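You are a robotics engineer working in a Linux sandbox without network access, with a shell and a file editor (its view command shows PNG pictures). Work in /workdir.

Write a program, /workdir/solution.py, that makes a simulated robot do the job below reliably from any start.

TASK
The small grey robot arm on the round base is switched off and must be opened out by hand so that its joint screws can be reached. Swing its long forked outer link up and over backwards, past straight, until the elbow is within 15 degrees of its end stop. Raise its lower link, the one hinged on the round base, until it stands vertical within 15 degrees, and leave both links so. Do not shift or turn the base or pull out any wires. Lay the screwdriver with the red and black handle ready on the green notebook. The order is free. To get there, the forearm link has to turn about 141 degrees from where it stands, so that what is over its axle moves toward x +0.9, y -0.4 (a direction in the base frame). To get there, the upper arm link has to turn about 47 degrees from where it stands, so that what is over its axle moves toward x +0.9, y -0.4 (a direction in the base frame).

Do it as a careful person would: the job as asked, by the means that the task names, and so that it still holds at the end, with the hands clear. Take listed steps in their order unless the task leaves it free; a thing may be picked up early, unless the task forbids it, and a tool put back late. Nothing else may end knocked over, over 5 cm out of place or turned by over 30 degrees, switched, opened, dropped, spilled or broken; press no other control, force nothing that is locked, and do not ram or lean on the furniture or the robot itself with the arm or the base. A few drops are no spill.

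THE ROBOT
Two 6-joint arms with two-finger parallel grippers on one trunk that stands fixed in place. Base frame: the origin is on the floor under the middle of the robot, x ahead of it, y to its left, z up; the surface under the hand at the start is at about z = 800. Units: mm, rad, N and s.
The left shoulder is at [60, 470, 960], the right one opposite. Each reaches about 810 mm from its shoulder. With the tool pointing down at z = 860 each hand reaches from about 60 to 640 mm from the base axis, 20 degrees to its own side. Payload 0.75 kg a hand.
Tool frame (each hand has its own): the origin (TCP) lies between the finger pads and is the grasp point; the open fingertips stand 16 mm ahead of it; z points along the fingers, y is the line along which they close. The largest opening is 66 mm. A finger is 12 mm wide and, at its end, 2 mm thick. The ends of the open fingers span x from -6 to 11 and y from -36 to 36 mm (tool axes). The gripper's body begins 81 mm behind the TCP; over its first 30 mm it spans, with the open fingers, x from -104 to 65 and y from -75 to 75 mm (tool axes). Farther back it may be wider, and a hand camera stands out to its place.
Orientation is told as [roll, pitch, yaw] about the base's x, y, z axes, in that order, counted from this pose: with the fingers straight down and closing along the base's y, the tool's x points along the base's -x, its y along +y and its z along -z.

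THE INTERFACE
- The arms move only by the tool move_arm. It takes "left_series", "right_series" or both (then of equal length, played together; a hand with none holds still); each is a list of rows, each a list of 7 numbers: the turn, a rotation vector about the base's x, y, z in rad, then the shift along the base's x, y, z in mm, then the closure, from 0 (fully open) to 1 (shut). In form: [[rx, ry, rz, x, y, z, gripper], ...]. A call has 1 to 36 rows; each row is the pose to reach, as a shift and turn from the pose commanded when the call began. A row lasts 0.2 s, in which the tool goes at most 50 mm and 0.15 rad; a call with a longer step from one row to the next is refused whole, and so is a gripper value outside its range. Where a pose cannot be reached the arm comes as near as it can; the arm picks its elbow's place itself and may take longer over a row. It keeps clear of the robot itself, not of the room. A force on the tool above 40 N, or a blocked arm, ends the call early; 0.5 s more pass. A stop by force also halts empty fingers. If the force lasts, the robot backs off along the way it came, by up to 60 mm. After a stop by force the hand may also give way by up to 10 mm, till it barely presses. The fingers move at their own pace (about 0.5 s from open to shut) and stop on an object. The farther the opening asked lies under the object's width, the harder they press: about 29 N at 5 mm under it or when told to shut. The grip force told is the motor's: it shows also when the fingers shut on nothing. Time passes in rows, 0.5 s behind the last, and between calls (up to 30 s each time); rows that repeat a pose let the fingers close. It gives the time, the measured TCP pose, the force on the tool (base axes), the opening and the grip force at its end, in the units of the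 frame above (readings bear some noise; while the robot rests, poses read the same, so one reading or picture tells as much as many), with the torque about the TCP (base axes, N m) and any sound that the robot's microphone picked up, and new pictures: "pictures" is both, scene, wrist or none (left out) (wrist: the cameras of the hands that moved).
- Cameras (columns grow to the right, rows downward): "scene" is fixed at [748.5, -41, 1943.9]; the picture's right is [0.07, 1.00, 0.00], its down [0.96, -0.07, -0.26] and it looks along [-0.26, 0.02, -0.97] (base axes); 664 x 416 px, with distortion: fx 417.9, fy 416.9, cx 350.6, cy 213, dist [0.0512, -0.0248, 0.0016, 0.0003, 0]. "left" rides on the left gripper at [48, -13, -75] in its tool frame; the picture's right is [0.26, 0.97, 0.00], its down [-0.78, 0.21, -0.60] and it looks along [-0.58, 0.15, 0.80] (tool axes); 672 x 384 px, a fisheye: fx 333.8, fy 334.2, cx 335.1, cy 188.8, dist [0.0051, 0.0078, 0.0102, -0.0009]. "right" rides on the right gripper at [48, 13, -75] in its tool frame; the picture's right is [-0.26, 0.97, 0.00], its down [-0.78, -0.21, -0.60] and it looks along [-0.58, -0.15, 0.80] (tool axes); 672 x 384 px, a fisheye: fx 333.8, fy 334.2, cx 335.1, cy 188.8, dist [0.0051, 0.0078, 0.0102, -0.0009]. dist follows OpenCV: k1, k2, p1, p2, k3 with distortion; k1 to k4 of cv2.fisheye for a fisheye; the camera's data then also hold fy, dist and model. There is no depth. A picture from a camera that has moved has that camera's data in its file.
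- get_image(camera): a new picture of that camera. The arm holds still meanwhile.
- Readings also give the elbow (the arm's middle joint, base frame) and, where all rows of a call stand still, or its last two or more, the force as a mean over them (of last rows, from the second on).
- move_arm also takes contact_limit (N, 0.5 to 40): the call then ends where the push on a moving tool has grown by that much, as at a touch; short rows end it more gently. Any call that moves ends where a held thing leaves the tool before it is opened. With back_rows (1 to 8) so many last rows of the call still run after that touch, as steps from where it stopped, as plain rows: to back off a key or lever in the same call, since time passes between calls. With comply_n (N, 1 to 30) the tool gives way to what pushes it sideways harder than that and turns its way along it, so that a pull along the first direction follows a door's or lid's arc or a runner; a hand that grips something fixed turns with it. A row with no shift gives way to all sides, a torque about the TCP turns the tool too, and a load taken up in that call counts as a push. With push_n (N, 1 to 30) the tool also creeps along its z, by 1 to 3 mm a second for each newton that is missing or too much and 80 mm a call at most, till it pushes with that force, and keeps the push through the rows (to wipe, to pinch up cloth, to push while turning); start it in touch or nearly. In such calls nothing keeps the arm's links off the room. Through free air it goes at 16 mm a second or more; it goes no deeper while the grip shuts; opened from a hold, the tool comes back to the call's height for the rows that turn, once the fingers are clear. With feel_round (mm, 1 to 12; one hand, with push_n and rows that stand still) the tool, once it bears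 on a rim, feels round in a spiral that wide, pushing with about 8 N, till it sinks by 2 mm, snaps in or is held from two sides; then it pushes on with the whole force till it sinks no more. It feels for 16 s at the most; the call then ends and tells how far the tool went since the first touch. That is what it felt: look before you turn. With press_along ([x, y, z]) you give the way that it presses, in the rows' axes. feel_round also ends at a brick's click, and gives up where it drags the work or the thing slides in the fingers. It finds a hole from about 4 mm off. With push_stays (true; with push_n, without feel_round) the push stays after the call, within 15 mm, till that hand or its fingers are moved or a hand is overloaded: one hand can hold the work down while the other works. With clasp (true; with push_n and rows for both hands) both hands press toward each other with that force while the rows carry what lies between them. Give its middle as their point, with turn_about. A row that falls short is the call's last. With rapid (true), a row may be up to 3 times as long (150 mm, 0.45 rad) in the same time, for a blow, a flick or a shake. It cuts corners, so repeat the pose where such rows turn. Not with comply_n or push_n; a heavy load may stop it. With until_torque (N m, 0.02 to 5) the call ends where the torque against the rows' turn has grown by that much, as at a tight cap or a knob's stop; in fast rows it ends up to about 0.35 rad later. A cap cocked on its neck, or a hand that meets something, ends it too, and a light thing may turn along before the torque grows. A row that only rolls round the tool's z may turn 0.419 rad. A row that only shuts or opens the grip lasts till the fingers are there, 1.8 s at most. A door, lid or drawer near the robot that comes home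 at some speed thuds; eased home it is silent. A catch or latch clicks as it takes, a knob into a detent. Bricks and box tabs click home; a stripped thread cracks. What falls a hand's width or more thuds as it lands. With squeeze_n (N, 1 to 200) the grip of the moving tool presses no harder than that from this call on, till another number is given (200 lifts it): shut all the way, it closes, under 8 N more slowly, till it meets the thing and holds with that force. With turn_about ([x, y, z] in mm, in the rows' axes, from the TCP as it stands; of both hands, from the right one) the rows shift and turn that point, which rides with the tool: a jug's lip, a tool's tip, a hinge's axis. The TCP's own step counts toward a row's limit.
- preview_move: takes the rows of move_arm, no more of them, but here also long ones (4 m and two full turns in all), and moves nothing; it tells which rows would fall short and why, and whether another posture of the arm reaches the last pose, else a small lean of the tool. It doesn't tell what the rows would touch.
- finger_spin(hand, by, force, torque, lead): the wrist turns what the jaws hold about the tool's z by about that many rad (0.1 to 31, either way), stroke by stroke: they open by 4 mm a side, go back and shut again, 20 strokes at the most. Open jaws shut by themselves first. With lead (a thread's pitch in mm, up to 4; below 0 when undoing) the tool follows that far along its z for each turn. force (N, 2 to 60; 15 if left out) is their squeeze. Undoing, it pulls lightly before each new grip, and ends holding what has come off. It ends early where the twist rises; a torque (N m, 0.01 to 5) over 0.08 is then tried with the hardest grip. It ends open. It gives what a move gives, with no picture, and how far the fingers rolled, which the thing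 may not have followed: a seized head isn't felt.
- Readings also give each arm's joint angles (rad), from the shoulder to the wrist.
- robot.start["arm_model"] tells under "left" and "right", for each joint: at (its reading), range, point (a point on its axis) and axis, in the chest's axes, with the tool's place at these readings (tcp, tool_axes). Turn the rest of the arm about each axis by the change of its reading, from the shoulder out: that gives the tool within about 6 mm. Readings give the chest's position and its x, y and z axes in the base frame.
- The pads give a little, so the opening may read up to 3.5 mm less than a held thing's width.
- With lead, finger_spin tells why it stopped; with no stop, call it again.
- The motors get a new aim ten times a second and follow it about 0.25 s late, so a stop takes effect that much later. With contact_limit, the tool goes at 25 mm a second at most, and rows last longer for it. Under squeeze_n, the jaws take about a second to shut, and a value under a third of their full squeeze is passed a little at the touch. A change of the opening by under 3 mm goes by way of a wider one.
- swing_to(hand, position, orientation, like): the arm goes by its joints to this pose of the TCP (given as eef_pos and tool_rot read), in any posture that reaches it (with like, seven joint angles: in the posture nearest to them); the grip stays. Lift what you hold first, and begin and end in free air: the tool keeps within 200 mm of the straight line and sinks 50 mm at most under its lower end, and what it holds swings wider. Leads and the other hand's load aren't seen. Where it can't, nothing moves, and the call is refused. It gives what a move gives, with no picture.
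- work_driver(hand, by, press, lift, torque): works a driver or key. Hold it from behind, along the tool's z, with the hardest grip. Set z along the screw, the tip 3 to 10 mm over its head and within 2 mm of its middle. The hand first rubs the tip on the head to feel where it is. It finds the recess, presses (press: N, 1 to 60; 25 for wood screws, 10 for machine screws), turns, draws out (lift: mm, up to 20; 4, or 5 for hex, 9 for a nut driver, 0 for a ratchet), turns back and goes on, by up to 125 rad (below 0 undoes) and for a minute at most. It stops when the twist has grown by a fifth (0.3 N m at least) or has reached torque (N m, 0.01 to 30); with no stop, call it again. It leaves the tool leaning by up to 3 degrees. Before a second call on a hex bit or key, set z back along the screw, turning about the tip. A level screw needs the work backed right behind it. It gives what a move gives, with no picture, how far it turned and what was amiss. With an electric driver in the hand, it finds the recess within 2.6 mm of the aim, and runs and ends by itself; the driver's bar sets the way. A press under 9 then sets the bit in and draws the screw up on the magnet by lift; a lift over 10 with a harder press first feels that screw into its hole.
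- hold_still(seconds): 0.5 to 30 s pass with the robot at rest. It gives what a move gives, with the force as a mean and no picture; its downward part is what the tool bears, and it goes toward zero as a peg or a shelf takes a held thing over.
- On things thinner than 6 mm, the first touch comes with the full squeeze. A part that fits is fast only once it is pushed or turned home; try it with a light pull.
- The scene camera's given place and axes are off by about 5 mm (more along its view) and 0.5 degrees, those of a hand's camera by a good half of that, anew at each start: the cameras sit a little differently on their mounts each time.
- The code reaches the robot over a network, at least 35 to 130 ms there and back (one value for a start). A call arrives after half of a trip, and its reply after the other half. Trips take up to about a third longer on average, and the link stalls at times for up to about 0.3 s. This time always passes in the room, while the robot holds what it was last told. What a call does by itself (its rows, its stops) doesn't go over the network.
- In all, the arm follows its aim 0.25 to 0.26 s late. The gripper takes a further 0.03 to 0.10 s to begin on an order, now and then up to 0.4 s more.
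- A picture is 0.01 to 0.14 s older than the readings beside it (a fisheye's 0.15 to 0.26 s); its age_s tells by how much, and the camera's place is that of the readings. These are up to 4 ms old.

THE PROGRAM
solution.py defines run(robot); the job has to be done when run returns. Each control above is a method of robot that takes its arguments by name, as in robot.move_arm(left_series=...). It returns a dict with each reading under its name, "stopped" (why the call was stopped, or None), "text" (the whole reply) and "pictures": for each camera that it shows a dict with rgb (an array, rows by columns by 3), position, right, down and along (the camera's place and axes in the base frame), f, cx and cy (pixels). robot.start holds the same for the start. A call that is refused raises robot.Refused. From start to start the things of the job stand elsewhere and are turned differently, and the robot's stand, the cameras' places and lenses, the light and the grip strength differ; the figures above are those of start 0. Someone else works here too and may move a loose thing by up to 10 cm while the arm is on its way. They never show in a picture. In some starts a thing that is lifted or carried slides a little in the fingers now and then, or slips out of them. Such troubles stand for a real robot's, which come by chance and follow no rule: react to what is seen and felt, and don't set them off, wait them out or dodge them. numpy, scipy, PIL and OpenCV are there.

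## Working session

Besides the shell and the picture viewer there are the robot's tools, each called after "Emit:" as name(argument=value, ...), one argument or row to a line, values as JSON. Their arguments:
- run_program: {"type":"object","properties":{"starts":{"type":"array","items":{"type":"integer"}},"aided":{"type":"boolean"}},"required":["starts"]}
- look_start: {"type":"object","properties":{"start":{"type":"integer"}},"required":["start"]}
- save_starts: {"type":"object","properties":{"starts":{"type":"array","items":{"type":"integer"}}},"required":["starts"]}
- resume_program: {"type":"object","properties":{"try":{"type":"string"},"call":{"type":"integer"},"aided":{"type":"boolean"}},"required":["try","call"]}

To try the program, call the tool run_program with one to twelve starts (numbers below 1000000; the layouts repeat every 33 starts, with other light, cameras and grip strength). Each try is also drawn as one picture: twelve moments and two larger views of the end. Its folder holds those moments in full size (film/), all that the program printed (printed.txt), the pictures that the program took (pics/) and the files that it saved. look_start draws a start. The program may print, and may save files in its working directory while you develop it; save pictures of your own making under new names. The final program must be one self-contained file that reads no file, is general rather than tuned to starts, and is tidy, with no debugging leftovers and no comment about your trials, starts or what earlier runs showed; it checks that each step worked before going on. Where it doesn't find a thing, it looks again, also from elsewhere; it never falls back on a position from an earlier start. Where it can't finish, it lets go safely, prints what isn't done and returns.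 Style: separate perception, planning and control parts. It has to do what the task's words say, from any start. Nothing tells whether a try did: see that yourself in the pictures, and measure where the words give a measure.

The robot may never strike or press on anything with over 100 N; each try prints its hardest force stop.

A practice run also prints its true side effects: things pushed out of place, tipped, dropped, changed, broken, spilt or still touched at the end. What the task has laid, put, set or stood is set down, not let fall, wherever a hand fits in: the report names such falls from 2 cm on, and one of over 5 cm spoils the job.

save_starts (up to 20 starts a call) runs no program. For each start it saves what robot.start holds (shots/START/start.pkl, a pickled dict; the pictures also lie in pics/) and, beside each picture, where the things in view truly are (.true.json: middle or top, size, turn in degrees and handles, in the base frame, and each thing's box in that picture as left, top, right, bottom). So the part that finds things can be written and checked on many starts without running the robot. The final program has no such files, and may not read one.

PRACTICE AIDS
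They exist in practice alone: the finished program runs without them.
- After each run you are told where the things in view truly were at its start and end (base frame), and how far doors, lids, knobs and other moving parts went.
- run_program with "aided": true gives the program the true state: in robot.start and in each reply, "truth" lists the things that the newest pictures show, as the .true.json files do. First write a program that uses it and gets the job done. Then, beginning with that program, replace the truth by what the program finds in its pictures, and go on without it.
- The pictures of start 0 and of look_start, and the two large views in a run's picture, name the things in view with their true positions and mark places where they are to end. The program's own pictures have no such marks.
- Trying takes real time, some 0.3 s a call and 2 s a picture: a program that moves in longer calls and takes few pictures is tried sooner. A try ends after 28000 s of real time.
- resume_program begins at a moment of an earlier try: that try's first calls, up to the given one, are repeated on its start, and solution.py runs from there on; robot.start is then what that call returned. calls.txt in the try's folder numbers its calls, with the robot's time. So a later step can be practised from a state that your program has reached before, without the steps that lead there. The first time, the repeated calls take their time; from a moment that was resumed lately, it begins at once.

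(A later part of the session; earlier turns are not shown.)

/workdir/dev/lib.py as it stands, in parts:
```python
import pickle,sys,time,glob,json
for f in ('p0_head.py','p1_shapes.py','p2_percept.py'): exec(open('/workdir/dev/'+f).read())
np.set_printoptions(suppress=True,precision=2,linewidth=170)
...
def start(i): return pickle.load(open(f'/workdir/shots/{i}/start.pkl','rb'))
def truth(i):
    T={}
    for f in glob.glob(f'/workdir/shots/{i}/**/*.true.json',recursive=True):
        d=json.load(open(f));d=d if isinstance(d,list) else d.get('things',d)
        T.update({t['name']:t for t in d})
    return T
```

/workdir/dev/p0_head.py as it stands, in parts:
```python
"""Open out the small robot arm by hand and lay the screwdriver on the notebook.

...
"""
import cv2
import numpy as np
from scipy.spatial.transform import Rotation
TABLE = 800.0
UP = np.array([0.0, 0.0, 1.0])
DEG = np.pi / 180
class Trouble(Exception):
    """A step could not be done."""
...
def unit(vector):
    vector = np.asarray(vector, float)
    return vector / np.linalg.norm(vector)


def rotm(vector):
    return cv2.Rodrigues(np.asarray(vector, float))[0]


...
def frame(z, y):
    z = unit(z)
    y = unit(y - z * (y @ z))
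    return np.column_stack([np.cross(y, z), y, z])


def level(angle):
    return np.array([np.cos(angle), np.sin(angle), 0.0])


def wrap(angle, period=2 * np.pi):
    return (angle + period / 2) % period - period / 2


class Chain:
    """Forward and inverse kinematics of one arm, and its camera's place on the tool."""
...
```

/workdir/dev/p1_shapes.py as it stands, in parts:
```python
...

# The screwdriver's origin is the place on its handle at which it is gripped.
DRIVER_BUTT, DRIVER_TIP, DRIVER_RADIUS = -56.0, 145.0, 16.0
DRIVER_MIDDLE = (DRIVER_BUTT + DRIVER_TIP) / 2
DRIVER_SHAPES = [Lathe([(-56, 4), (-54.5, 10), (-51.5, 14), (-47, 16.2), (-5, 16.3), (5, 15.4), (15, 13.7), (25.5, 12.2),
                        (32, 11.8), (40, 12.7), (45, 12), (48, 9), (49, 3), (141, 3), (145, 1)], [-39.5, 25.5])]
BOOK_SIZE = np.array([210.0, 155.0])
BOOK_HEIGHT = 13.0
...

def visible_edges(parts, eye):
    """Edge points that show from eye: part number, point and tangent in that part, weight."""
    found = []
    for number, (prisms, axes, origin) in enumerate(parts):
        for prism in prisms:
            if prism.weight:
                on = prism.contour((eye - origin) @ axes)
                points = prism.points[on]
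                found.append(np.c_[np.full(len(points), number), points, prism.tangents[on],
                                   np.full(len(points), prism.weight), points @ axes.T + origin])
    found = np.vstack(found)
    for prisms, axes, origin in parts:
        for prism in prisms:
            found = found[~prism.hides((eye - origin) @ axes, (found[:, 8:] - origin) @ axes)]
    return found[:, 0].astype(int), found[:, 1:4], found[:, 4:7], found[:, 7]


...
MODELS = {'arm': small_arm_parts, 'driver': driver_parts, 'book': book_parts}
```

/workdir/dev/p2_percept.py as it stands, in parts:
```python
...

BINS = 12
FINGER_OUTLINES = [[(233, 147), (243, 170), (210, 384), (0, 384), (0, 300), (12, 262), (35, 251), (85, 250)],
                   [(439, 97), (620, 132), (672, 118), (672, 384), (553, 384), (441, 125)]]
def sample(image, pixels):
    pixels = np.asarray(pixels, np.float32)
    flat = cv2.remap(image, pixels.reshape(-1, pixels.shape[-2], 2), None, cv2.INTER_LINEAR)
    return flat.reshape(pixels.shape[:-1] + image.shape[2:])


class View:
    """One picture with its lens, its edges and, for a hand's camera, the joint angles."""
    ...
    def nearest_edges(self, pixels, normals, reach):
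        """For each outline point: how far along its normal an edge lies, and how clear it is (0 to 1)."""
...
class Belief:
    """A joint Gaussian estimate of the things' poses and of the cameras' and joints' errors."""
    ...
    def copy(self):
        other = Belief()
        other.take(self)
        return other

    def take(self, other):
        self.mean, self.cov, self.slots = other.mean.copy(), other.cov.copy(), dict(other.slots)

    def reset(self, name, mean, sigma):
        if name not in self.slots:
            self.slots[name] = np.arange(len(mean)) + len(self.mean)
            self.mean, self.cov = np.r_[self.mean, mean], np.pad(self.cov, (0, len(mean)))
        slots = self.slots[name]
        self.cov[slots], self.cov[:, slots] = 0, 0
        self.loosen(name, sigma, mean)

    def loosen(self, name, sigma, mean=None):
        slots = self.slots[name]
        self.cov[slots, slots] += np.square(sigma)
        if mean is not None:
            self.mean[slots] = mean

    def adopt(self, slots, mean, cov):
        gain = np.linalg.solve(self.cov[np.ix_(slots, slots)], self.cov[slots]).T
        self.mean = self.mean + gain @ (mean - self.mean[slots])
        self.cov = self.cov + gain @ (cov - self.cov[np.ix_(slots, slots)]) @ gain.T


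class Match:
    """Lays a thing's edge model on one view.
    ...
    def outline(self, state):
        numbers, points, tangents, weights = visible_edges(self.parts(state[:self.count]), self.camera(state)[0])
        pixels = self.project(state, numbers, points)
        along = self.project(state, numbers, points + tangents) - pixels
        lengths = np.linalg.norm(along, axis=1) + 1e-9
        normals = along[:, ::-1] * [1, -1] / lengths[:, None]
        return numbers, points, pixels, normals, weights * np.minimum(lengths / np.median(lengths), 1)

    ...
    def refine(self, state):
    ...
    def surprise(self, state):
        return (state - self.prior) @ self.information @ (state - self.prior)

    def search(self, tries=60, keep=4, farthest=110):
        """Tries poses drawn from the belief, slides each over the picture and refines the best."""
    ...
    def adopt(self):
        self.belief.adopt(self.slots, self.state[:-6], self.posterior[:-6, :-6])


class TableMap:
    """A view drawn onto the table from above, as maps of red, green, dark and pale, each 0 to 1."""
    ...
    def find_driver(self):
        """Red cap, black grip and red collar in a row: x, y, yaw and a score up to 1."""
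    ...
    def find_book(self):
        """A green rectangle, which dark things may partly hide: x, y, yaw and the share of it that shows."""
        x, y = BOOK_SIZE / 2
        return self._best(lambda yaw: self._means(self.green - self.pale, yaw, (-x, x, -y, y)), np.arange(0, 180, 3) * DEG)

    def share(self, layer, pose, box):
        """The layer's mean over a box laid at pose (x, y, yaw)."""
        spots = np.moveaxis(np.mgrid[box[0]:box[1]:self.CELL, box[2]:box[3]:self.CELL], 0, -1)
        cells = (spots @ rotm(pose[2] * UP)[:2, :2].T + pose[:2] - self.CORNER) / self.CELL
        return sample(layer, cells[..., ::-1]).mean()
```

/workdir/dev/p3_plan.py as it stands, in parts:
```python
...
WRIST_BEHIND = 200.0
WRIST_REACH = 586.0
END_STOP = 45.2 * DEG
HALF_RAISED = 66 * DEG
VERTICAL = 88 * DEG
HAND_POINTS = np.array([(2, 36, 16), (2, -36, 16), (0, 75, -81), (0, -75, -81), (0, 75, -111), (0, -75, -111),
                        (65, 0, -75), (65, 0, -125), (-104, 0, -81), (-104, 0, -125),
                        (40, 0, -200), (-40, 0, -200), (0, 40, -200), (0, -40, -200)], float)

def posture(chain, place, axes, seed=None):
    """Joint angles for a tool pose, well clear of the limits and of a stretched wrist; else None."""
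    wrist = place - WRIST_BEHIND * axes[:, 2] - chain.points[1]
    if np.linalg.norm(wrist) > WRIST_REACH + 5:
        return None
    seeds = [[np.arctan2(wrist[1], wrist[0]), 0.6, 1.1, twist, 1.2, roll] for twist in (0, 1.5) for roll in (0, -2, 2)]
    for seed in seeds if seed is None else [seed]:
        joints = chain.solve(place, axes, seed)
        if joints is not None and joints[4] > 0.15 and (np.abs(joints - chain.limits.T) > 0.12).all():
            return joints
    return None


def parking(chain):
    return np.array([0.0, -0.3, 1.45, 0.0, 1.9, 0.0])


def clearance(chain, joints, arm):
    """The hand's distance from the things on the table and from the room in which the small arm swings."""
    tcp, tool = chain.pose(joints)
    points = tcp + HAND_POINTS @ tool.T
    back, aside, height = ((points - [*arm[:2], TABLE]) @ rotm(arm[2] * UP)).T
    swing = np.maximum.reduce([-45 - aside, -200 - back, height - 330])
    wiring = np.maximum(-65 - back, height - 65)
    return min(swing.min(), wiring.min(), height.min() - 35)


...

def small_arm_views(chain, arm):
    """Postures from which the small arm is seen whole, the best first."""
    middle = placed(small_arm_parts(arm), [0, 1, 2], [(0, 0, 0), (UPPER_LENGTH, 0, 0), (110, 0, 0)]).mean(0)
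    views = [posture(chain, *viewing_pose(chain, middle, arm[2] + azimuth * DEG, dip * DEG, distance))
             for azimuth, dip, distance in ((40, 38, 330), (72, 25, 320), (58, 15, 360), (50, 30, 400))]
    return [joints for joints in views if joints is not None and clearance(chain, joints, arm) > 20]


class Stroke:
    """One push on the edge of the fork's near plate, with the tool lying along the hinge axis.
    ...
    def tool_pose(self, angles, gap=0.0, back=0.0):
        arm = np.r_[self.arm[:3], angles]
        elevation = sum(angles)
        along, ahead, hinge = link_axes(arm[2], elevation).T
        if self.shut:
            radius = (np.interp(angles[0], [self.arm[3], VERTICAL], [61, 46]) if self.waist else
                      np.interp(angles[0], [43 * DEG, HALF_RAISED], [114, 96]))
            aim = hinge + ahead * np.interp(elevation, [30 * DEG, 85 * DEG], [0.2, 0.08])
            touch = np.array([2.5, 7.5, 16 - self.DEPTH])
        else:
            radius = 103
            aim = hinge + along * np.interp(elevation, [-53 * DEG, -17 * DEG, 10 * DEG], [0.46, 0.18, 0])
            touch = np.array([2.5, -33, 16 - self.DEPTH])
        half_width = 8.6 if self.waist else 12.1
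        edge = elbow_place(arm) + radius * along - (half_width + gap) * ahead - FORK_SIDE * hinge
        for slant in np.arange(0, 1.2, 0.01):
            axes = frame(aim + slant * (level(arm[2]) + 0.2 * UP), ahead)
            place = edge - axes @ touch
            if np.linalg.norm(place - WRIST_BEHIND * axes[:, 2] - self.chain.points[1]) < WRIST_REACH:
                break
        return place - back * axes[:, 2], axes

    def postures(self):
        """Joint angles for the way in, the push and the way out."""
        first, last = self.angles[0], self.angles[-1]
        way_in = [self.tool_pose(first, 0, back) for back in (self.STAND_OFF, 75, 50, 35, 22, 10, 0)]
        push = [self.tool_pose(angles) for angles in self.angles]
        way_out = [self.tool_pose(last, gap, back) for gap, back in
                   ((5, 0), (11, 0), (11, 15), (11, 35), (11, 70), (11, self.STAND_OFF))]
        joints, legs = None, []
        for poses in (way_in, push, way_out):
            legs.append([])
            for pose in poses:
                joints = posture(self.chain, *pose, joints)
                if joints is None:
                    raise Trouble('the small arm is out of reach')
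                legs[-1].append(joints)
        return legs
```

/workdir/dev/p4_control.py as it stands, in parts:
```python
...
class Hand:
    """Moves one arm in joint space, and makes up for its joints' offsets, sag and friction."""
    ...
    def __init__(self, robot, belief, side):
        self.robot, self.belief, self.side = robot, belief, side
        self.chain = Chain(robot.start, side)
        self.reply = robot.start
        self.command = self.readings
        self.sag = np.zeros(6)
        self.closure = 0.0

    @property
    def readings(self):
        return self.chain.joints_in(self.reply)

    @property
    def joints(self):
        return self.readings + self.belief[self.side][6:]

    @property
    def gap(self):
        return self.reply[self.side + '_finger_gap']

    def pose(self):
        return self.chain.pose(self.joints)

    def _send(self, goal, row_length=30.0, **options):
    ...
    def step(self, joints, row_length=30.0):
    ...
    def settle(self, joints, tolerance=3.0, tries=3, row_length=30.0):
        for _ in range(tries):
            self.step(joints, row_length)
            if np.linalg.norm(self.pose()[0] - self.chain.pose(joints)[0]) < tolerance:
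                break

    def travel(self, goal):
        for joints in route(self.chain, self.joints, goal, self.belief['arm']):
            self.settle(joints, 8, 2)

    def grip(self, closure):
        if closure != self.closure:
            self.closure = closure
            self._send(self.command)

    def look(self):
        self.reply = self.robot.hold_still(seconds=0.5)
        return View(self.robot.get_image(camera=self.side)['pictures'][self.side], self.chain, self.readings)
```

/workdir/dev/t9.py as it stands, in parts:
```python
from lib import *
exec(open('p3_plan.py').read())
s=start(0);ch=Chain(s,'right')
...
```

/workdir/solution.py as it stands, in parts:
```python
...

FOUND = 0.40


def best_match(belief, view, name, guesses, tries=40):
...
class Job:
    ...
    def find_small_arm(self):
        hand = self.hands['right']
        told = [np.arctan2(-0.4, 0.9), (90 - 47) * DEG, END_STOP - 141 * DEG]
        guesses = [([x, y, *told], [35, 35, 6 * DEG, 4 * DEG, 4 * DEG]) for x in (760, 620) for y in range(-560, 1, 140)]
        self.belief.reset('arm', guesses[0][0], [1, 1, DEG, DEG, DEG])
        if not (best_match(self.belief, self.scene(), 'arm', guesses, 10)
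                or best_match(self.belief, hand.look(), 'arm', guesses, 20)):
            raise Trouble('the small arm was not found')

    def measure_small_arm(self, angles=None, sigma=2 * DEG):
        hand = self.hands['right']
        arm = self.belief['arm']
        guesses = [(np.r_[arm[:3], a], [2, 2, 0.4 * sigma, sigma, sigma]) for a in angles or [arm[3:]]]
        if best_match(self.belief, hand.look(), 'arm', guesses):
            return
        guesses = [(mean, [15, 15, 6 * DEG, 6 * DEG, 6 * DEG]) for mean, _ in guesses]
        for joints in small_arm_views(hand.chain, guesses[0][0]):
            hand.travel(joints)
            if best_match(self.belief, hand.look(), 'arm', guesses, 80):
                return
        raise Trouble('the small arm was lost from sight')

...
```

```bash
cd /workdir/dev; mkdir -p old; cp p*.py dbg.py old/; python3 - <<'E'
s=open('p1_shapes.py').read()
s=s.replace("""DRIVER_BUTT, DRIVER_TIP, DRIVER_RADIUS = -56.0, 145.0, 16.0
""","""DRIVER_BUTT, DRIVER_TIP, DRIVER_RADIUS = -56.0, 148.0, 15.5
""").replace("(49, 3), (141, 3), (145, 1)]","(49, 2.6), (144, 2.6), (148, 1)]")
s=s.replace('''def visible_edges(''','''def along_driver(pose, *distances):
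    return pose[:2] + np.outer(distances, level(pose[2])[:2])


def depth_in_book(book, points):
    """How far points lie inside the notebook's outline; below zero outside it."""
    return (BOOK_SIZE / 2 - np.abs((points - book[:2]) @ rotm(book[2] * UP)[:2, :2])).min(-1)


def visible_edges(''')
open('p1_shapes.py','w').write(s)

s=open('p2_percept.py').read()
i=s.index("    def share(self, layer, pose, box)")
s=s[:i].rstrip('\n')+'''


def adopt_if_found(belief, match):
    if match.support < FOUND:
        return False
    match.adopt()
    belief.take(match.belief)
    return True


def locate_small_arm(belief, view, guesses, sigma, tries=40, enough=FOUND + 0.08):
    """Matches the small arm from each guess at its pose, until one match has enough support."""
    matches = []
    for guess in guesses:
        trial = belief.copy()
        trial.loosen('arm', sigma, guess)
        matches.append(Match(trial, view, 'arm').search(tries, 1 + tries // 12))
        if matches[-1].support > enough:
            break
    return adopt_if_found(belief, max(matches, key=lambda match: match.support))


def locate_loose_thing(belief, view, name, guesses, sigma, symmetry):
    """Matches a thing afresh. What was known of it is kept unless it has been moved since."""
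    matches = []
    for guess in guesses:
        trial = belief.copy()
        trial.reset(name, guess, sigma)
        matches.append(Match(trial, view, name).search(12, 2, 30 if view.chain else 5))
    best = max(matches, key=lambda match: match.support)
    if name in belief.slots:
        trial = belief.copy()
        trial.loosen(name, [2.5, 2.5, 1.5 * DEG, *np.divide(sigma[3:], 2)])
        unmoved = Match(trial, view, name)
        state = best.state.copy()
        state[2] = unmoved.prior[2] + wrap(state[2] - unmoved.prior[2], symmetry)
        unmoved.state, unmoved.posterior, unmoved.support = unmoved.refine(state)
        if unmoved.support > best.support - 0.05 and unmoved.surprise(unmoved.state) < 22:
            best = unmoved
    return adopt_if_found(belief, best)


def locate_book(belief, view):
    pose, share = TableMap(belief, view).find_book()
    return share > 0.3 and locate_loose_thing(belief, view, 'book', [pose], [40, 40, 4 * DEG], np.pi)


def locate_driver(belief, view):
    pose, score = TableMap(belief, view).find_driver()
    on_book = 0.0
    if 'book' in belief.slots:
        on_book = np.mean(depth_in_book(belief['book'], along_driver(pose, -45, -25, -5, 15, 40)) > 0)
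    height = TABLE + DRIVER_RADIUS + BOOK_HEIGHT * np.sqrt(on_book)
    doubt = 3 if 0 < on_book < 1 else 1
    turned_round = [*along_driver(pose, -10)[0], pose[2] + np.pi]
    guesses = [[*guess, height, DEG] for guess in (pose, turned_round)]
    sigma = [40, 40, 5 * DEG, 1.5 * doubt, 1.5 * doubt * DEG]
    return score > 0.5 and locate_loose_thing(belief, view, 'driver', guesses, sigma, 2 * np.pi)
'''
s=s.replace("BINS = 12\n","FOUND = 0.40\nBINS = 12\n")
open('p2_percept.py','w').write(s)

s=open('p3_plan.py').read()
s=s.replace('''def parking(chain):
    return np.array([0.0, -0.3, 1.45, 0.0, 1.9, 0.0])
''','''def postures_along(chain, poses, seed=None):
    """Joint angles for a row of tool poses, each near the one before."""
    path = []
    for pose in poses:
        seed = posture(chain, *pose, seed)
        if seed is None:
            raise Trouble('the %s hand cannot reach there' % chain.side)
        path.append(seed)
    return path
''').replace("parking(chain)","PARKING")
s=s.replace("HAND_POINTS =","PARKING = np.array([0.0, -0.3, 1.45, 0.0, 1.9, 0.0])\nHAND_POINTS =")
s=s.replace('''def posture(chain, place, axes, seed=None):
    """Joint angles for a tool pose, well clear of the limits and of a stretched wrist; else None."""
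    wrist = place - WRIST_BEHIND * axes[:, 2] - chain.points[1]
''','''def wrist_of(chain, place, axes):
    """The wrist's place, counted from the shoulder."""
    return place - WRIST_BEHIND * axes[:, 2] - chain.points[1]


def within_reach(chain, place, axes):
    """The pose, drawn toward the shoulder as far as the arm's length demands."""
    wrist = wrist_of(chain, place, axes)
    excess = np.hypot(*wrist[:2]) - np.sqrt(max(WRIST_REACH ** 2 - wrist[2] ** 2, 0))
    return place - max(excess, 0) * unit(wrist * [1, 1, 0]), axes


def posture(chain, place, axes, seed=None):
    """Joint angles for a tool pose, well clear of the limits and of a stretched wrist; else None."""
    wrist = wrist_of(chain, place, axes)
''')
s=s.replace("if np.linalg.norm(place - WRIST_BEHIND * axes[:, 2] - self.chain.points[1]) < WRIST_REACH:","if np.linalg.norm(wrist_of(self.chain, place, axes)) < WRIST_REACH:")
s=s.replace("    swing = np.maximum.reduce([-45 - aside, -200 - back, height - 330])","    overhang = 200 if arm[3] + arm[4] < 100 * DEG else 70\n    swing = np.maximum.reduce([-45 - aside, -overhang - back, height - 330])")
i=s.index("        joints, legs = None, []")
s=s[:i]+'''        path = postures_along(self.chain, way_in + push + way_out)
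        return path[:len(way_in)], path[len(way_in):-len(way_out)], path[-len(way_out):]


class Grasp:
    """A hold on the screwdriver's handle, with the fingertips just clear of what it lies on.

    The hand's camera faces the tip or, flipped, the butt. The tool leans along the handle and
    tilts across it to reach farther. A spot is the screwdriver's x, y, yaw and z.
    """

    FINGERTIP_ROOM = 5.0

    def __init__(self, chain, flipped, lean, tilt):
        self.chain = chain
        self.axes = rotm([tilt, 0, 0]) @ rotm([0, lean, 0]) @ frame(-UP, np.array([0, -1.0 if flipped else 1.0, 0]))
        lowest = min((self.axes @ [x, y, 16])[2] for x in (-6, 11) for y in (-36, 36))
        self.place = self.axes[:, 2] / self.axes[2, 2] * (self.FINGERTIP_ROOM - DRIVER_RADIUS - lowest)
        self.cost = 0.3 * flipped + (lean / (24 * DEG)) ** 2 + (tilt / (7 * DEG)) ** 2

    def tool_pose(self, spot, above=0.0):
        turn = rotm(spot[2] * UP)
        return np.array([spot[0], spot[1], spot[3] + above]) + turn @ self.place, turn @ self.axes

    def viewing_pose(self, spot, above):
        """Over the handle, and drawn back so that the camera sees both its ends."""
        place, axes = self.tool_pose(spot)
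        return within_reach(self.chain, place - above * axes[:, 2] + 35 * axes[:, 0], axes)

    def way_down(self, spot):
        return [within_reach(self.chain, *self.tool_pose(spot, above)) for above in (45, 25, 10, 0)]

    def reaches(self, spot, margin):
        return np.linalg.norm(wrist_of(self.chain, *self.tool_pose(spot, CARRY_LIFT))) < WRIST_REACH - margin

    def spot_at(self, place, axes):
        turn = axes @ self.axes.T
        x, y, z = place - turn @ self.place
        return np.array([x, y, np.arctan2(turn[1, 0], turn[0, 0]), z])


class Transfer:
    """Chooses hand, grasp and way for the screwdriver.

    Where no one grasp reaches both its place and the notebook, it is first laid down on the
    table between the arms, to be gripped anew.
    """

    RELAY_COST = 2.5
    MARGIN = 14.0

    def __init__(self, chains, book, arm):
        self.tip_range = 215.0, min(570.0, arm[0] - 100)
        self.grasps = [Grasp(chain, flipped, lean * DEG, tilt * DEG) for chain in chains for flipped in (False, True)
                       for lean in (0, 12, -12, 24, -24) for tilt in (0, 7, -7, 13, -13)]
        self.goals = []
        for askew in (0, 15, -15, 30, -30, 42, -42):
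            for yaw in book[2] + askew * DEG + np.array([0, np.pi]):
                place = along_driver(np.r_[book[:2], yaw], -DRIVER_MIDDLE)[0]
                self.goals.append(((askew / 36) ** 2, np.r_[place, yaw, TABLE + BOOK_HEIGHT + DRIVER_RADIUS]))
        self.goals += self._relays(book)

    def _relays(self, book):
        onward = sorted(((grasp.cost + cost, grasp) for grasp in self.grasps for cost, spot in self.goals
                         if grasp.reaches(spot, 2 * self.MARGIN)), key=lambda option: option[0])
        grasps = {grasp: cost for cost, grasp in onward[::-1]}
        relays = []
        for x, y, yaw in product((300, 340, 380), range(-90, 91, 45), np.arange(0, 360, 30) * DEG):
            spot = np.array([x, y, yaw, TABLE + DRIVER_RADIUS])
            line = along_driver(spot, DRIVER_BUTT, 0, 50, 100, DRIVER_TIP)
            if (depth_in_book(book, line) < [-40, -65, -40, -30, -30]).all() and 240 < line[-1, 0] < self.tip_range[1]:
                costs = [cost for grasp, cost in grasps.items() if grasp.reaches(spot, 2 * self.MARGIN)]
                if costs:
                    relays.append((self.RELAY_COST + min(costs), spot))
        return relays

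    def _options(self, grasp, spot, margin):
        return [(grasp.cost + cost + abs(wrap(goal[2] - spot[2])) / 4 + np.hypot(*(goal - spot)[:2]) / 500, grasp, goal)
                for cost, goal in self.goals if grasp.reaches(goal, margin)]

    def _way(self, grasp, joints, spot, goal):
        """Postures that lift the screwdriver a little and carry it, with its tip over free table."""
        short = wrap(goal[2] - spot[2])
        for turn in (short, short - np.copysign(2 * np.pi, short)):
            count = 2 + int(max(np.hypot(*(goal - spot)[:2]), 110 * abs(turn)) / 25)
            spots = np.linspace([*spot[:3], TABLE + DRIVER_RADIUS], [*goal[:2], spot[2] + turn, TABLE + DRIVER_RADIUS], count)
            tips = spots[:, 0] + DRIVER_TIP * np.cos(spots[:, 2])
            ends = [*self.tip_range, tips[0], tips[-1]]
            spots[:, 0] += np.clip(tips, min(ends), max(ends)) - tips
            try:
                return postures_along(grasp.chain, [grasp.tool_pose(each, CARRY_LIFT) for each in spots], joints)
            except Trouble:
                continue
        return None

    def choose_grasp(self, spot):
        options = [option for grasp in self.grasps if grasp.reaches(spot, self.MARGIN)
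                   for option in self._options(grasp, spot, self.MARGIN)]
        refused = set()
        for _, grasp, goal in sorted(options, key=lambda option: option[0]):
            if grasp not in refused:
                joints = posture(grasp.chain, *grasp.tool_pose(spot))
                if joints is None or abs(joints[5]) > grasp.chain.limits[5, 1] - 0.3:
                    refused.add(grasp)
                elif self._way(grasp, joints, spot, goal):
                    return grasp
        raise Trouble('the screwdriver or the notebook is out of reach')

    def choose_way(self, grasp, joints):
        """The goal for the screwdriver as it is held now, and the postures that lead there."""
        spot = grasp.spot_at(*grasp.chain.pose(joints))
        for _, _, goal in sorted(self._options(grasp, spot, 0), key=lambda option: option[0]):
            way = self._way(grasp, joints, spot, goal)
            if way:
                return goal, way
        raise Trouble('the notebook is out of reach')


def lies_ready(driver, book):
    return np.linalg.norm(along_driver(driver, DRIVER_MIDDLE)[0] - book[:2]) < 28


def stands_open(arm):
    return abs(arm[3] - 90 * DEG) < 9 * DEG and arm[4] > END_STOP - 6 * DEG


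'''
s=s.replace("VERTICAL = 88 * DEG\n","VERTICAL = 88 * DEG\nCARRY_LIFT = 31.0\n")
s=s.replace('''def small_arm_views(''','''def table_view(chain, x, y):
    """A posture from which the hand's camera looks down on a place on the table, or None."""
    target = np.array([x, y, TABLE])
    x, y, _ = target - chain.points[1]
    return posture(chain, *viewing_pose(chain, target, np.arctan2(y, x), (65 if np.hypot(x, y) < 560 else 50) * DEG, 350))


def small_arm_views(''')
open('p3_plan.py','w').write(s)

s=open('p0_head.py').read()
s=s.replace('"""\nimport cv2','"""\nfrom itertools import product\n\nimport cv2')
open('p0_head.py','w').write(s)

s=open('p4_control.py').read()
s=s.replace('''    def grip(self''','''    def withdraw(self, way):
        """Draws the hand out along a direction, as far as it goes."""
        place, axes = self.pose()
        for distance in (15, 40, 75, 110):
            joints = posture(self.chain, *within_reach(self.chain, place + distance * way, axes), self.joints)
            if joints is None:
                break
            self.step(joints)

    def park(self):
        if np.abs(self.joints - PARKING).max() > 0.3:
            self.travel(PARKING)

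    def grip(self''').replace('''    def pose(self):
        return self.chain.pose(self.joints)
''','''    @property
    def holds_handle(self):
        return self.closure > 0 and 24 < self.gap < 40

    def pose(self):
        return self.chain.pose(self.joints)
''')
open('p4_control.py','w').write(s)
E
cat > p5_job.py <<'E'
# ------------------------------------------------------------------- job

class SmallArmJob:
    """Opens the small arm out with the right hand, stroke by stroke, measuring it in between."""

    NAME = 'opening out the small arm'
    TOLD = [np.arctan2(-0.4, 0.9), (90 - 47) * DEG, END_STOP - 141 * DEG]
    ON_THE_WAY = ([(43 * DEG, bend) for bend in np.linspace(TOLD[2], END_STOP, 8)]
                  + [(upper * DEG, END_STOP) for upper in (58, 73, 88)])

    def __init__(self, cell):
        self.cell, self.belief, self.hand = cell, cell.belief, cell.hands['right']
        self.belief.reset('arm', [700, -280, *self.TOLD], [1, 1, DEG, DEG, DEG])
        self.in_sight = False

    def find(self):
        guesses = [[x, y, *self.belief['arm'][2:]] for x in (760, 620) for y in range(-560, 1, 140)]
        sigma = [35, 35, 6 * DEG, 4 * DEG, 4 * DEG]
        views = [(self.hand, viewing_pose(self.hand.chain, np.array([700, y, TABLE + 80]), 0.3, 40 * DEG, 480))
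                 for y in (-200, -400)]
        for view in self.cell.outlooks([(hand, posture(hand.chain, *pose)) for hand, pose in views]):
            if locate_small_arm(self.belief, view, guesses, sigma, 20 if view.chain else 10):
                self.in_sight = True
                return
        raise Trouble('the small arm was not found')

    def measure(self, angles=None, doubt=2 * DEG):
        arm = self.belief['arm']
        guesses = [[*arm[:3], *each] for each in angles or [arm[3:]]]
        if locate_small_arm(self.belief, self.hand.look(), guesses, [2, 2, 0.4 * doubt, doubt, doubt]):
            return
        guesses = [[*arm[:3], *each] for each in self.ON_THE_WAY]
        for joints in small_arm_views(self.hand.chain, arm):
            self.hand.travel(joints)
            if locate_small_arm(self.belief, self.hand.look(), guesses, [15, 15, 6 * DEG, 6 * DEG, 8 * DEG], 60, 1):
                return
        self.in_sight = False
        raise Trouble('the small arm was lost from sight')

    def push(self):
        hand = self.hand
        hand.travel(Stroke(hand.chain, self.belief['arm']).postures()[0][0])
        self.measure()
        stroke = Stroke(hand.chain, self.belief['arm'])
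        way_in, push, way_out = stroke.postures()
        hand.travel(way_in[0])
        hand.grip(float(stroke.shut))
        for joints in way_in:
            hand.settle(joints, 3, 2)
        for joints in push:
            hand.step(joints, 10)
        for joints in way_out:
            hand.step(joints)
        hand.grip(0.0)
        self.measure(stroke.angles[::-3], 4 * DEG)

    def do(self):
        if not self.in_sight:
            self.find()
        for joints in small_arm_views(self.hand.chain, self.belief['arm'])[:2]:
            self.hand.travel(joints)
            self.measure()
        for _ in range(6):
            if stands_open(self.belief['arm']):
                return
            self.push()
        raise Trouble('the small arm does not stand open')

    def let_go(self):
        if clearance(self.hand.chain, self.hand.joints, self.belief['arm']) < 20:
            self.hand.withdraw(-self.hand.pose()[1][:, 2])
        self.hand.grip(0.0)

    def still_done(self):
        arm = self.belief['arm']
        return (locate_small_arm(self.belief, self.cell.scene(), [arm], [3, 3, 2 * DEG, 3 * DEG, 3 * DEG])
                and stands_open(self.belief['arm']))


class ScrewdriverJob:
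    """Lays the screwdriver on the middle of the notebook."""

    NAME = 'laying the screwdriver on the notebook'

    def __init__(self, cell):
        self.cell, self.belief = cell, cell.belief
        self.hand, self.grasp = cell.hands['right'], None

    def transfer(self):
        return Transfer([hand.chain for hand in self.cell.hands.values()], self.belief['book'], self.belief['arm'])

    def survey(self):
        views = [(self.cell.hands[side], table_view(self.cell.hands[side].chain, x, y)) for side, x, y in
                 (('right', 380, -200), ('right', 380, -50), ('left', 380, 200), ('left', 380, 50))]
        missing = [locate_book, locate_driver]
        for view in self.cell.outlooks(views):
            missing = [locate for locate in missing if not locate(self.belief, view)]
            if not missing:
                return
        raise Trouble('the %s was not found' % ('notebook' if locate_book in missing else 'screwdriver'))

    def align_cameras(self):
        """A look at the notebook through both cameras ties the hand's frame to the scene's."""
        joints = table_view(self.hand.chain, *self.belief['book'][:2])
        if joints is not None:
            self.hand.travel(joints)
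            locate_book(self.belief, self.cell.scene())
            locate_book(self.belief, self.hand.look())

    def pick(self):
        hand, grasp = self.hand, self.grasp
        joints, = postures_along(hand.chain, [grasp.tool_pose(self.belief['driver'])])
        for above in (115, 60):
            expected = self.belief['driver']
            joints, = postures_along(hand.chain, [grasp.viewing_pose(expected, above)], joints)
            hand.travel(joints)
            if not locate_driver(self.belief, hand.look()):
                raise Trouble('the screwdriver is no longer in view')
            change = self.belief['driver'] - expected
            if np.hypot(*change[:2]) > 30 or abs(wrap(change[2])) > 15 * DEG:
                raise Trouble('the screwdriver lies elsewhere now')
        for joints in postures_along(hand.chain, grasp.way_down(self.belief['driver']), joints):
            hand.settle(joints, 2.5)
        hand.grip(1.0)
        if not hand.holds_handle:
            raise Trouble('the fingers missed the handle')

    def carry(self):
        """Takes the screwdriver over its goal, and follows the notebook if that is moved meanwhile."""
        for _ in range(3):
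            book = self.belief['book']
            goal, way = self.transfer().choose_way(self.grasp, self.hand.joints)
            self.hand.settle(way[0], 4, 3, 12)
            for joints in way[1:]:
                self.check_hold()
                self.hand.step(joints, 15)
            locate_book(self.belief, self.cell.scene())
            change = self.belief['book'] - book
            if np.hypot(*change[:2]) < 12 and abs(wrap(change[2], np.pi)) < 10 * DEG:
                return goal
        raise Trouble('the notebook does not lie still')

    def check_hold(self):
        if not self.hand.holds_handle:
            raise Trouble('the screwdriver slipped out')

    def set_down(self, spot):
        way = [self.grasp.tool_pose(spot, above) for above in (8, -1.5)]
        for joints in postures_along(self.hand.chain, way, self.hand.joints):
            self.hand.settle(joints, 2.5, 2, 6)
        self.hand.grip(0.0)

    def do(self):
        for _ in range(4):
            self.survey()
            if lies_ready(self.belief['driver'], self.belief['book']):
                return
            self.grasp = self.transfer().choose_grasp(self.belief['driver'][:4])
            self.hand = self.cell.hands[self.grasp.chain.side]
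            self.align_cameras()
            self.pick()
            self.set_down(self.carry())
            self.hand.withdraw(UP)
        raise Trouble('the screwdriver does not stay on the notebook')

    def let_go(self):
        hand = self.hand
        try:
            if hand.holds_handle:
                spot = self.grasp.spot_at(*hand.pose())
                over_book = (depth_in_book(self.belief['book'], along_driver(spot, -45, 0, 40)) > -10).any()
                self.set_down(np.r_[spot[:3], TABLE + DRIVER_RADIUS + BOOK_HEIGHT * over_book])
        finally:
            hand.grip(0.0)
        if hand.pose()[0][2] < TABLE + 100:
            hand.withdraw(UP)

    def still_done(self):
        self.survey()
        return lies_ready(self.belief['driver'], self.belief['book'])


class Cell:
    """The robot's two hands and its fixed camera, with what is known about the things before it."""

    def __init__(self, robot):
        self.robot, self.belief = robot, Belief()
        self.hands = {side: Hand(robot, self.belief, side) for side in ('right', 'left')}
        self.troubles = (Trouble, robot.Refused)

    def scene(self):
        return View(self.robot.get_image(camera='scene')['pictures']['scene'])

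    def park(self):
        for hand in self.hands.values():
            hand.park()

    def outlooks(self, postures):
        """Views to search in, one by one: the scene camera's, then one from each (hand, joint angles)."""
        self.park()
        yield self.scene()
        for hand, joints in postures:
            if joints is not None:
                hand.travel(joints)
                yield hand.look()
                hand.park()

    def succeeds(self, step):
        try:
            return step() is not False
        except self.troubles as trouble:
            print('Trouble:', trouble)
            return False

    def work(self, job, attempts):
        for _ in range(attempts):
            if self.succeeds(job.do):
                return True
            self.succeeds(job.let_go)
        return False


def run(robot):
    cell = Cell(robot)
    small_arm, screwdriver = SmallArmJob(cell), ScrewdriverJob(cell)
    done = {small_arm: cell.work(small_arm, 4), screwdriver: cell.work(screwdriver, 8)}
    cell.succeeds(cell.park)
    if done[small_arm] and not cell.succeeds(small_arm.still_done):
        done[small_arm] = cell.work(small_arm, 2)
        cell.succeeds(cell.park)
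    for job, finished in done.items():
        print('Done:' if finished else 'NOT done:', job.NAME)
E
cat > dbg.py <<'E'


import pickle,os,time
np.set_printoptions(suppress=True,precision=1,linewidth=170)
OUT=open('out.txt','w');TRUTH={}
def note(*a): print(TRUTH.get('n'),*a,file=OUT);OUT.flush()
class Spy:
    def __init__(s,r): s.r=r;s.start=r.start;s.Refused=r.Refused;s.n=0;TRUTH.update({t['name']:t for t in r.start.get('truth',[])})
    def __getattr__(s,k):
        def f(**kw):
            s.n+=1;r=getattr(s.r,k)(**kw)
            TRUTH.update({t['name']:dict(t,n=s.n) for t in r.get('truth',[])});TRUTH['n']=s.n
            if 'short by' in r['text'] or r.get('stopped'): note('!!',r.get('stopped'),[l[:200] for l in r['text'].split('\n') if 'short by' in l][:1])
            if r.get('sound') or 'sound' in r['text']: note('sound',[l[:200] for l in r['text'].split('\n') if 'sound' in l][:1])
            return r
        return f
def tr(name,*keys):
    t=TRUTH.get(name)
    if not t or t.get('n',0)!=TRUTH.get('n',0): return '-'
    return ' '.join(str(t.get(k)).replace('.0,',',').replace('.0]',']') for k in keys)
def armtruth(): return ' '.join([tr('upper arm link','now'),tr('forearm link','now'),tr('arm turntable','now'),tr('small robot arm','centre','yaw','tilt')])
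def part_support(m):
    n,_,px,no,w=m.outline(m.state);e,c=m.view.nearest_edges(px,no,1.5);a=c/(1+(e/1.05)**2);f=sample(m.view.free,px[None])[0]
    return ' '.join('%.2f(%.1f)'%((w*a)[n==k].sum()/max((w*f)[n==k].sum(),1e-6),(w*f)[n==k].sum()/max(w[n==k].sum(),1e-6)) for k in range(3))
_adopt=adopt_if_found
def adopt_if_found(belief,m):
    name=[k for k,v in MODELS.items() if v is m.parts][0];src=m.view.source;p=m.state[:m.count].copy()
    if name=='arm': p=np.r_[p[:2],np.degrees(p[2:])+[0,0,134.8]];t=armtruth()+' parts '+part_support(m)
    else:
        if name=='driver': p[:2]=along_driver(p,DRIVER_MIDDLE)[0];p[4]/=DEG
        p[2]=np.degrees(wrap(p[2]));t=tr('cross screwdriver' if name=='driver' else 'notebook','centre','yaw','tilt')
    note(name,src,'%.2f'%m.support,'fresh' if m.cov[0,0]>1500 else 'kept %.0f'%m.surprise(m.state),p,'dq',np.degrees(m.state[m.count+6:-6]),'|',t)
    uv=m.outline(m.state)[2];im=m.view.rgb.copy()
    for u in uv[::2]: cv2.circle(im,tuple(int(x) for x in np.round(np.clip(u,-999,999))),0,(255,0,255),-1)
    cv2.imwrite('m%03d_%s_%s.png'%(TRUTH.get('n',0),name,src),im[...,::-1])
    return _adopt(belief,m)
def spy_on(cls,name,say):
    f=getattr(cls,name)
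    def g(self,*a,**k):
        r=f(self,*a,**k);note(name,say(self,r,*a));return r
    setattr(cls,name,g)
spy_on(TableMap,'find_book',lambda s,r:'%.2f'%r[1]);spy_on(TableMap,'find_driver',lambda s,r:'%.2f'%r[1])
spy_on(Transfer,'choose_grasp',lambda s,g,spot:(g.chain.side,np.round(g.axes[:,2],2).tolist(),'flip' if g.axes[0,0]>0 else '',round(g.cost,1)))
spy_on(Transfer,'choose_way',lambda s,r,*a:(np.round(r[0]/[1,1,DEG,1]),len(r[1])))
spy_on(Hand,'grip',lambda s,r,c:(s.side,c,s.gap,s.pose()[0],tr('cross screwdriver','centre','yaw','tilt','foot_top_z')))
_check=ScrewdriverJob.check_hold
def _ch(self):
    if os.environ.get('X') or VERBOSE: note('  carry',self.hand.gap,self.hand.pose()[0],tr('cross screwdriver','centre','yaw','tilt','foot_top_z'))
    _check(self)
ScrewdriverJob.check_hold=_ch
VERBOSE=False
_print=print
def print(*a,**k):
    if 'file' not in k: note('PRINT',*a)
    _print(*a,**k)
_run=run
def run(robot): _run(Spy(robot))
E
cat > build.sh <<'E'
#!/bin/bash
cd /workdir/dev; cat p0_head.py p1_shapes.py p2_percept.py <(echo; echo) p3_plan.py p4_control.py p5_job.py "$@" > ../solution.py; python3 -c "import ast;ast.parse(open('/workdir/solution.py').read())"
E
chmod +x build.sh; tail -3 p2_percept.py | cat -A | cut -c1-60
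cat > t14.py <<'E'
from lib import *
exec(open('p3_plan.py').read())
for i in range(int(sys.argv[1]),int(sys.argv[2])):
    s=start(i);T=truth(i);t=time.time();sd=T['cross screwdriver'];nb=T['notebook']
    v=View(s['pictures']['scene']);B=Belief()
    a=locate_book(B,v);b=locate_driver(B,v);D=B['driver'];K=B['book'];mid=along_driver(D,DRIVER_MIDDLE)[0]
    print(i,a,b,(mid-sd['centre'][:2]).round(0),round(wrap(D[2]-sd['yaw']*DEG)/DEG),(K[:2]-nb['centre'][:2]).round(0),round(wrap(K[2]-(nb['yaw']+90)*DEG,np.pi)/DEG),'%.1fs'%(time.time()-t),end=' ')
    ch=[Chain(s,k) for k in ('right','left')];t=time.time();spot=D[:4]
    for k in range(3):
        Tr=Transfer(ch,K,[750,-250,-.4,1.5,.8]);g=Tr.choose_grasp(spot);q=posture(g.chain,*g.tool_pose(spot));goal,way=Tr.choose_way(g,q)
        print('|',g.chain.side[0],'F' if g.axes[0,0]>0 else '-',g.axes[:2,2],np.round(goal/[1,1,DEG,1])[:3],len(way),table_view(g.chain,*K[:2]) is not None,end=' ');spot=goal
        if goal[3]>820: break
    print('%.1fs'%(time.time()-t))
E
(python3 t14.py 0 16 > o1 2>&1 & python3 t14.py 16 33 > o2 2>&1; wait); cat o1 o2
```

```text
    guesses = [[*guess, height, DEG] for guess in (pose, tur
    sigma = [40, 40, 5 * DEG, 1.5 * doubt, 1.5 * doubt * DEG
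    return score > 0.5 and locate_loose_thing(belief, view, 
0 True True [-8. -9.] -1 [-10.  -6.] 0 1.5s | r - [0. 0.] [340. -45. 120.] 9 False | l F [-0.21  0.  ] [338. 171.  80.] 10 True 0.3s
1 True True [ -8. -10.] -1 [ 2. -7.] 0 1.5s | r - [0.41 0.  ] [364.  75.  76.] 14 True 0.1s
2 True True [-0.  1.] -2 [1. 3.] 0 1.5s | r - [0.41 0.  ] [375.  47. 108.] 11 True 0.1s
3 True True [-31.  -6.] 0 [-28.  -3.] -1 1.5s | r - [0. 0.] [267.  36.  94.] 16 True 0.1s
4 True True [ 8. -9.] 2 [ 7. -9.] 0 1.5s | r F [0.21 0.  ] [278.  69. 351.] 11 True 0.1s
5 True True [-12.  -2.] -2 [-15.   1.] 1 1.5s | r - [0. 0.] [340.   0.  30.] 10 True | l - [0. 0.] [326. 147. 101.] 7 True 0.2s
6 True True [-3.  1.] 2 [-9.  1.] 0 1.5s | r F [0.41 0.  ] [321. 110.  56.] 14 True 0.1s
7 True True [-8.  2.] -2 [-8.  4.] -1 1.5s | r - [0. 0.] [340. -45. 120.] 6 False | l F [-0.21  0.  ] [325. 196.  37.] 11 True 0.3s
8 True True [-6.  0.] -3 [-7.  4.] 0 1.4s | r - [0.41 0.  ] [303. 114.  37.] 16 True 0.1s
9 True True [-4. -2.] -2 [-1. -3.] 0 1.4s | r - [0. 0.] [300. -45. 300.] 7 True | l - [0.21 0.  ] [419. 181. 269.] 12 True 0.2s
10 True True [-10.  11.] -3 [-13.  11.] 0 1.4s | r - [0.21 0.  ] [262.  70.   7.] 15 True 0.1s
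11 True True [-4. -8.] -1 [-5. -6.] 0 1.4s | r - [0.41 0.  ] [332.  87.  11.] 16 True 0.1s
12 True True [1. 9.] -1 [2. 8.] -1 1.4s | r F [0.41 0.  ] [338.  85.  75.] 13 True 0.2s
13 True True [-7.  4.] 1 [-5.  4.] 0 1.4s | r - [0.21 0.  ] [338.  56. 119.] 12 True 0.1s
14 True True [-12. -12.] -1 [-11.  -9.] 0 1.4s | r - [-0.21  0.  ] [300. -45. 270.] 8 True | l - [0.21 0.  ] [298. 226. 305.] 12 True 0.2s
15 True True [ -8. -14.] 0 [ -5. -10.] 0 1.3s | r - [0. 0.] [300. -45. 330.] 6 True | l - [0.21 0.  ] [344. 210. 295.] 12 True 0.2s
16 True True [-7.  1.] 1 [-8.  3.] -1 1.5s | r - [0.41 0.  ] [330.  75.  57.] 12 True 0.1s
17 True True [ 8. -2.] 2 [ 8. -3.] -1 1.5s | r - [0. 0.] [340.   0. 270.] 8 False | l - [0. 0.] [314. 257. 330.] 12 True 0.3s
18 True True [ 4. -4.] 0 [-2. -3.] 1 1.5s | r - [0. 0.] [340. -45. 270.] 23 True | l - [0.21 0.  ] [335. 221. 250.] 12 True 0.2s
19 True True [ 3. -7.] -2 [ 1. -8.] 0 1.5s | r F [0.41 0.  ] [348.  96.  99.] 12 True 0.1s
20 True True [3. 0.] -1 [3. 2.] 0 1.5s | l F [-0.41  0.  ] [310. 158.  80.] 11 True 0.2s
21 True True [-6.  4.] 0 [-3.  3.] 0 1.5s | r - [0. 0.] [291.  40.  17.] 10 True 0.1s
22 True True [-7.  6.] 0 [-1.  8.] -1 1.5s | r - [0. 0.] [322.  36. 343.] 10 True 0.0s
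23 True True [-10.   9.] -2 [-7.  8.] -1 1.4s | r F [0.21 0.  ] [374.  29.  88.] 12 True 0.1s
24 True True [2. 5.] 2 [-3. 10.] 1 1.4s | r F [0. 0.] [318.  35.  17.] 13 True 0.1s
25 True True [ 3. -4.] 1 [6. 1.] 0 1.4s | r - [0.21 0.  ] [428.  16.  92.] 11 True 0.0s
26 True True [-11.  -9.] -1 [-10.  -8.] 0 1.4s | r - [0.41 0.  ] [331.  85. 102.] 12 True 0.1s
27 True True [-6.  9.] 1 [-0. 13.] 0 1.4s | r - [0.21 0.  ] [324.  75.  97.] 11 True 0.1s
28 True True [ -3. -11.] -2 [ -1. -11.] 0 1.4s | r - [0.41 0.  ] [305.  87.  68.] 13 True 0.1s
29 True True [-7. -4.] 1 [-8. -5.] 0 1.4s | l - [0.41 0.  ] [371. 244. 293.] 17 True 0.1s
30 True True [-18. -13.] 2 [-13. -11.] 0 1.4s | r - [0. 0.] [300. -45. 330.] 7 True | l - [0.21 0.  ] [408. 202. 268.] 12 True 0.2s
31 True True [-6.  4.] -3 [-10.   8.] 0 1.3s | r - [0.41 0.  ] [296. 110.  44.] 17 True 0.1s
32 True True [ 7. -8.] 0 [ 7. -5.] 0 1.3s | r F [0.21 0.  ] [376.  11. 146.] 9 True 0.1s
```

```bash
cd /workdir/dev; sed -i 's/^VERBOSE=False/VERBOSE=True/' dbg.py; ./build.sh dbg.py
```

```text
(no output)
```

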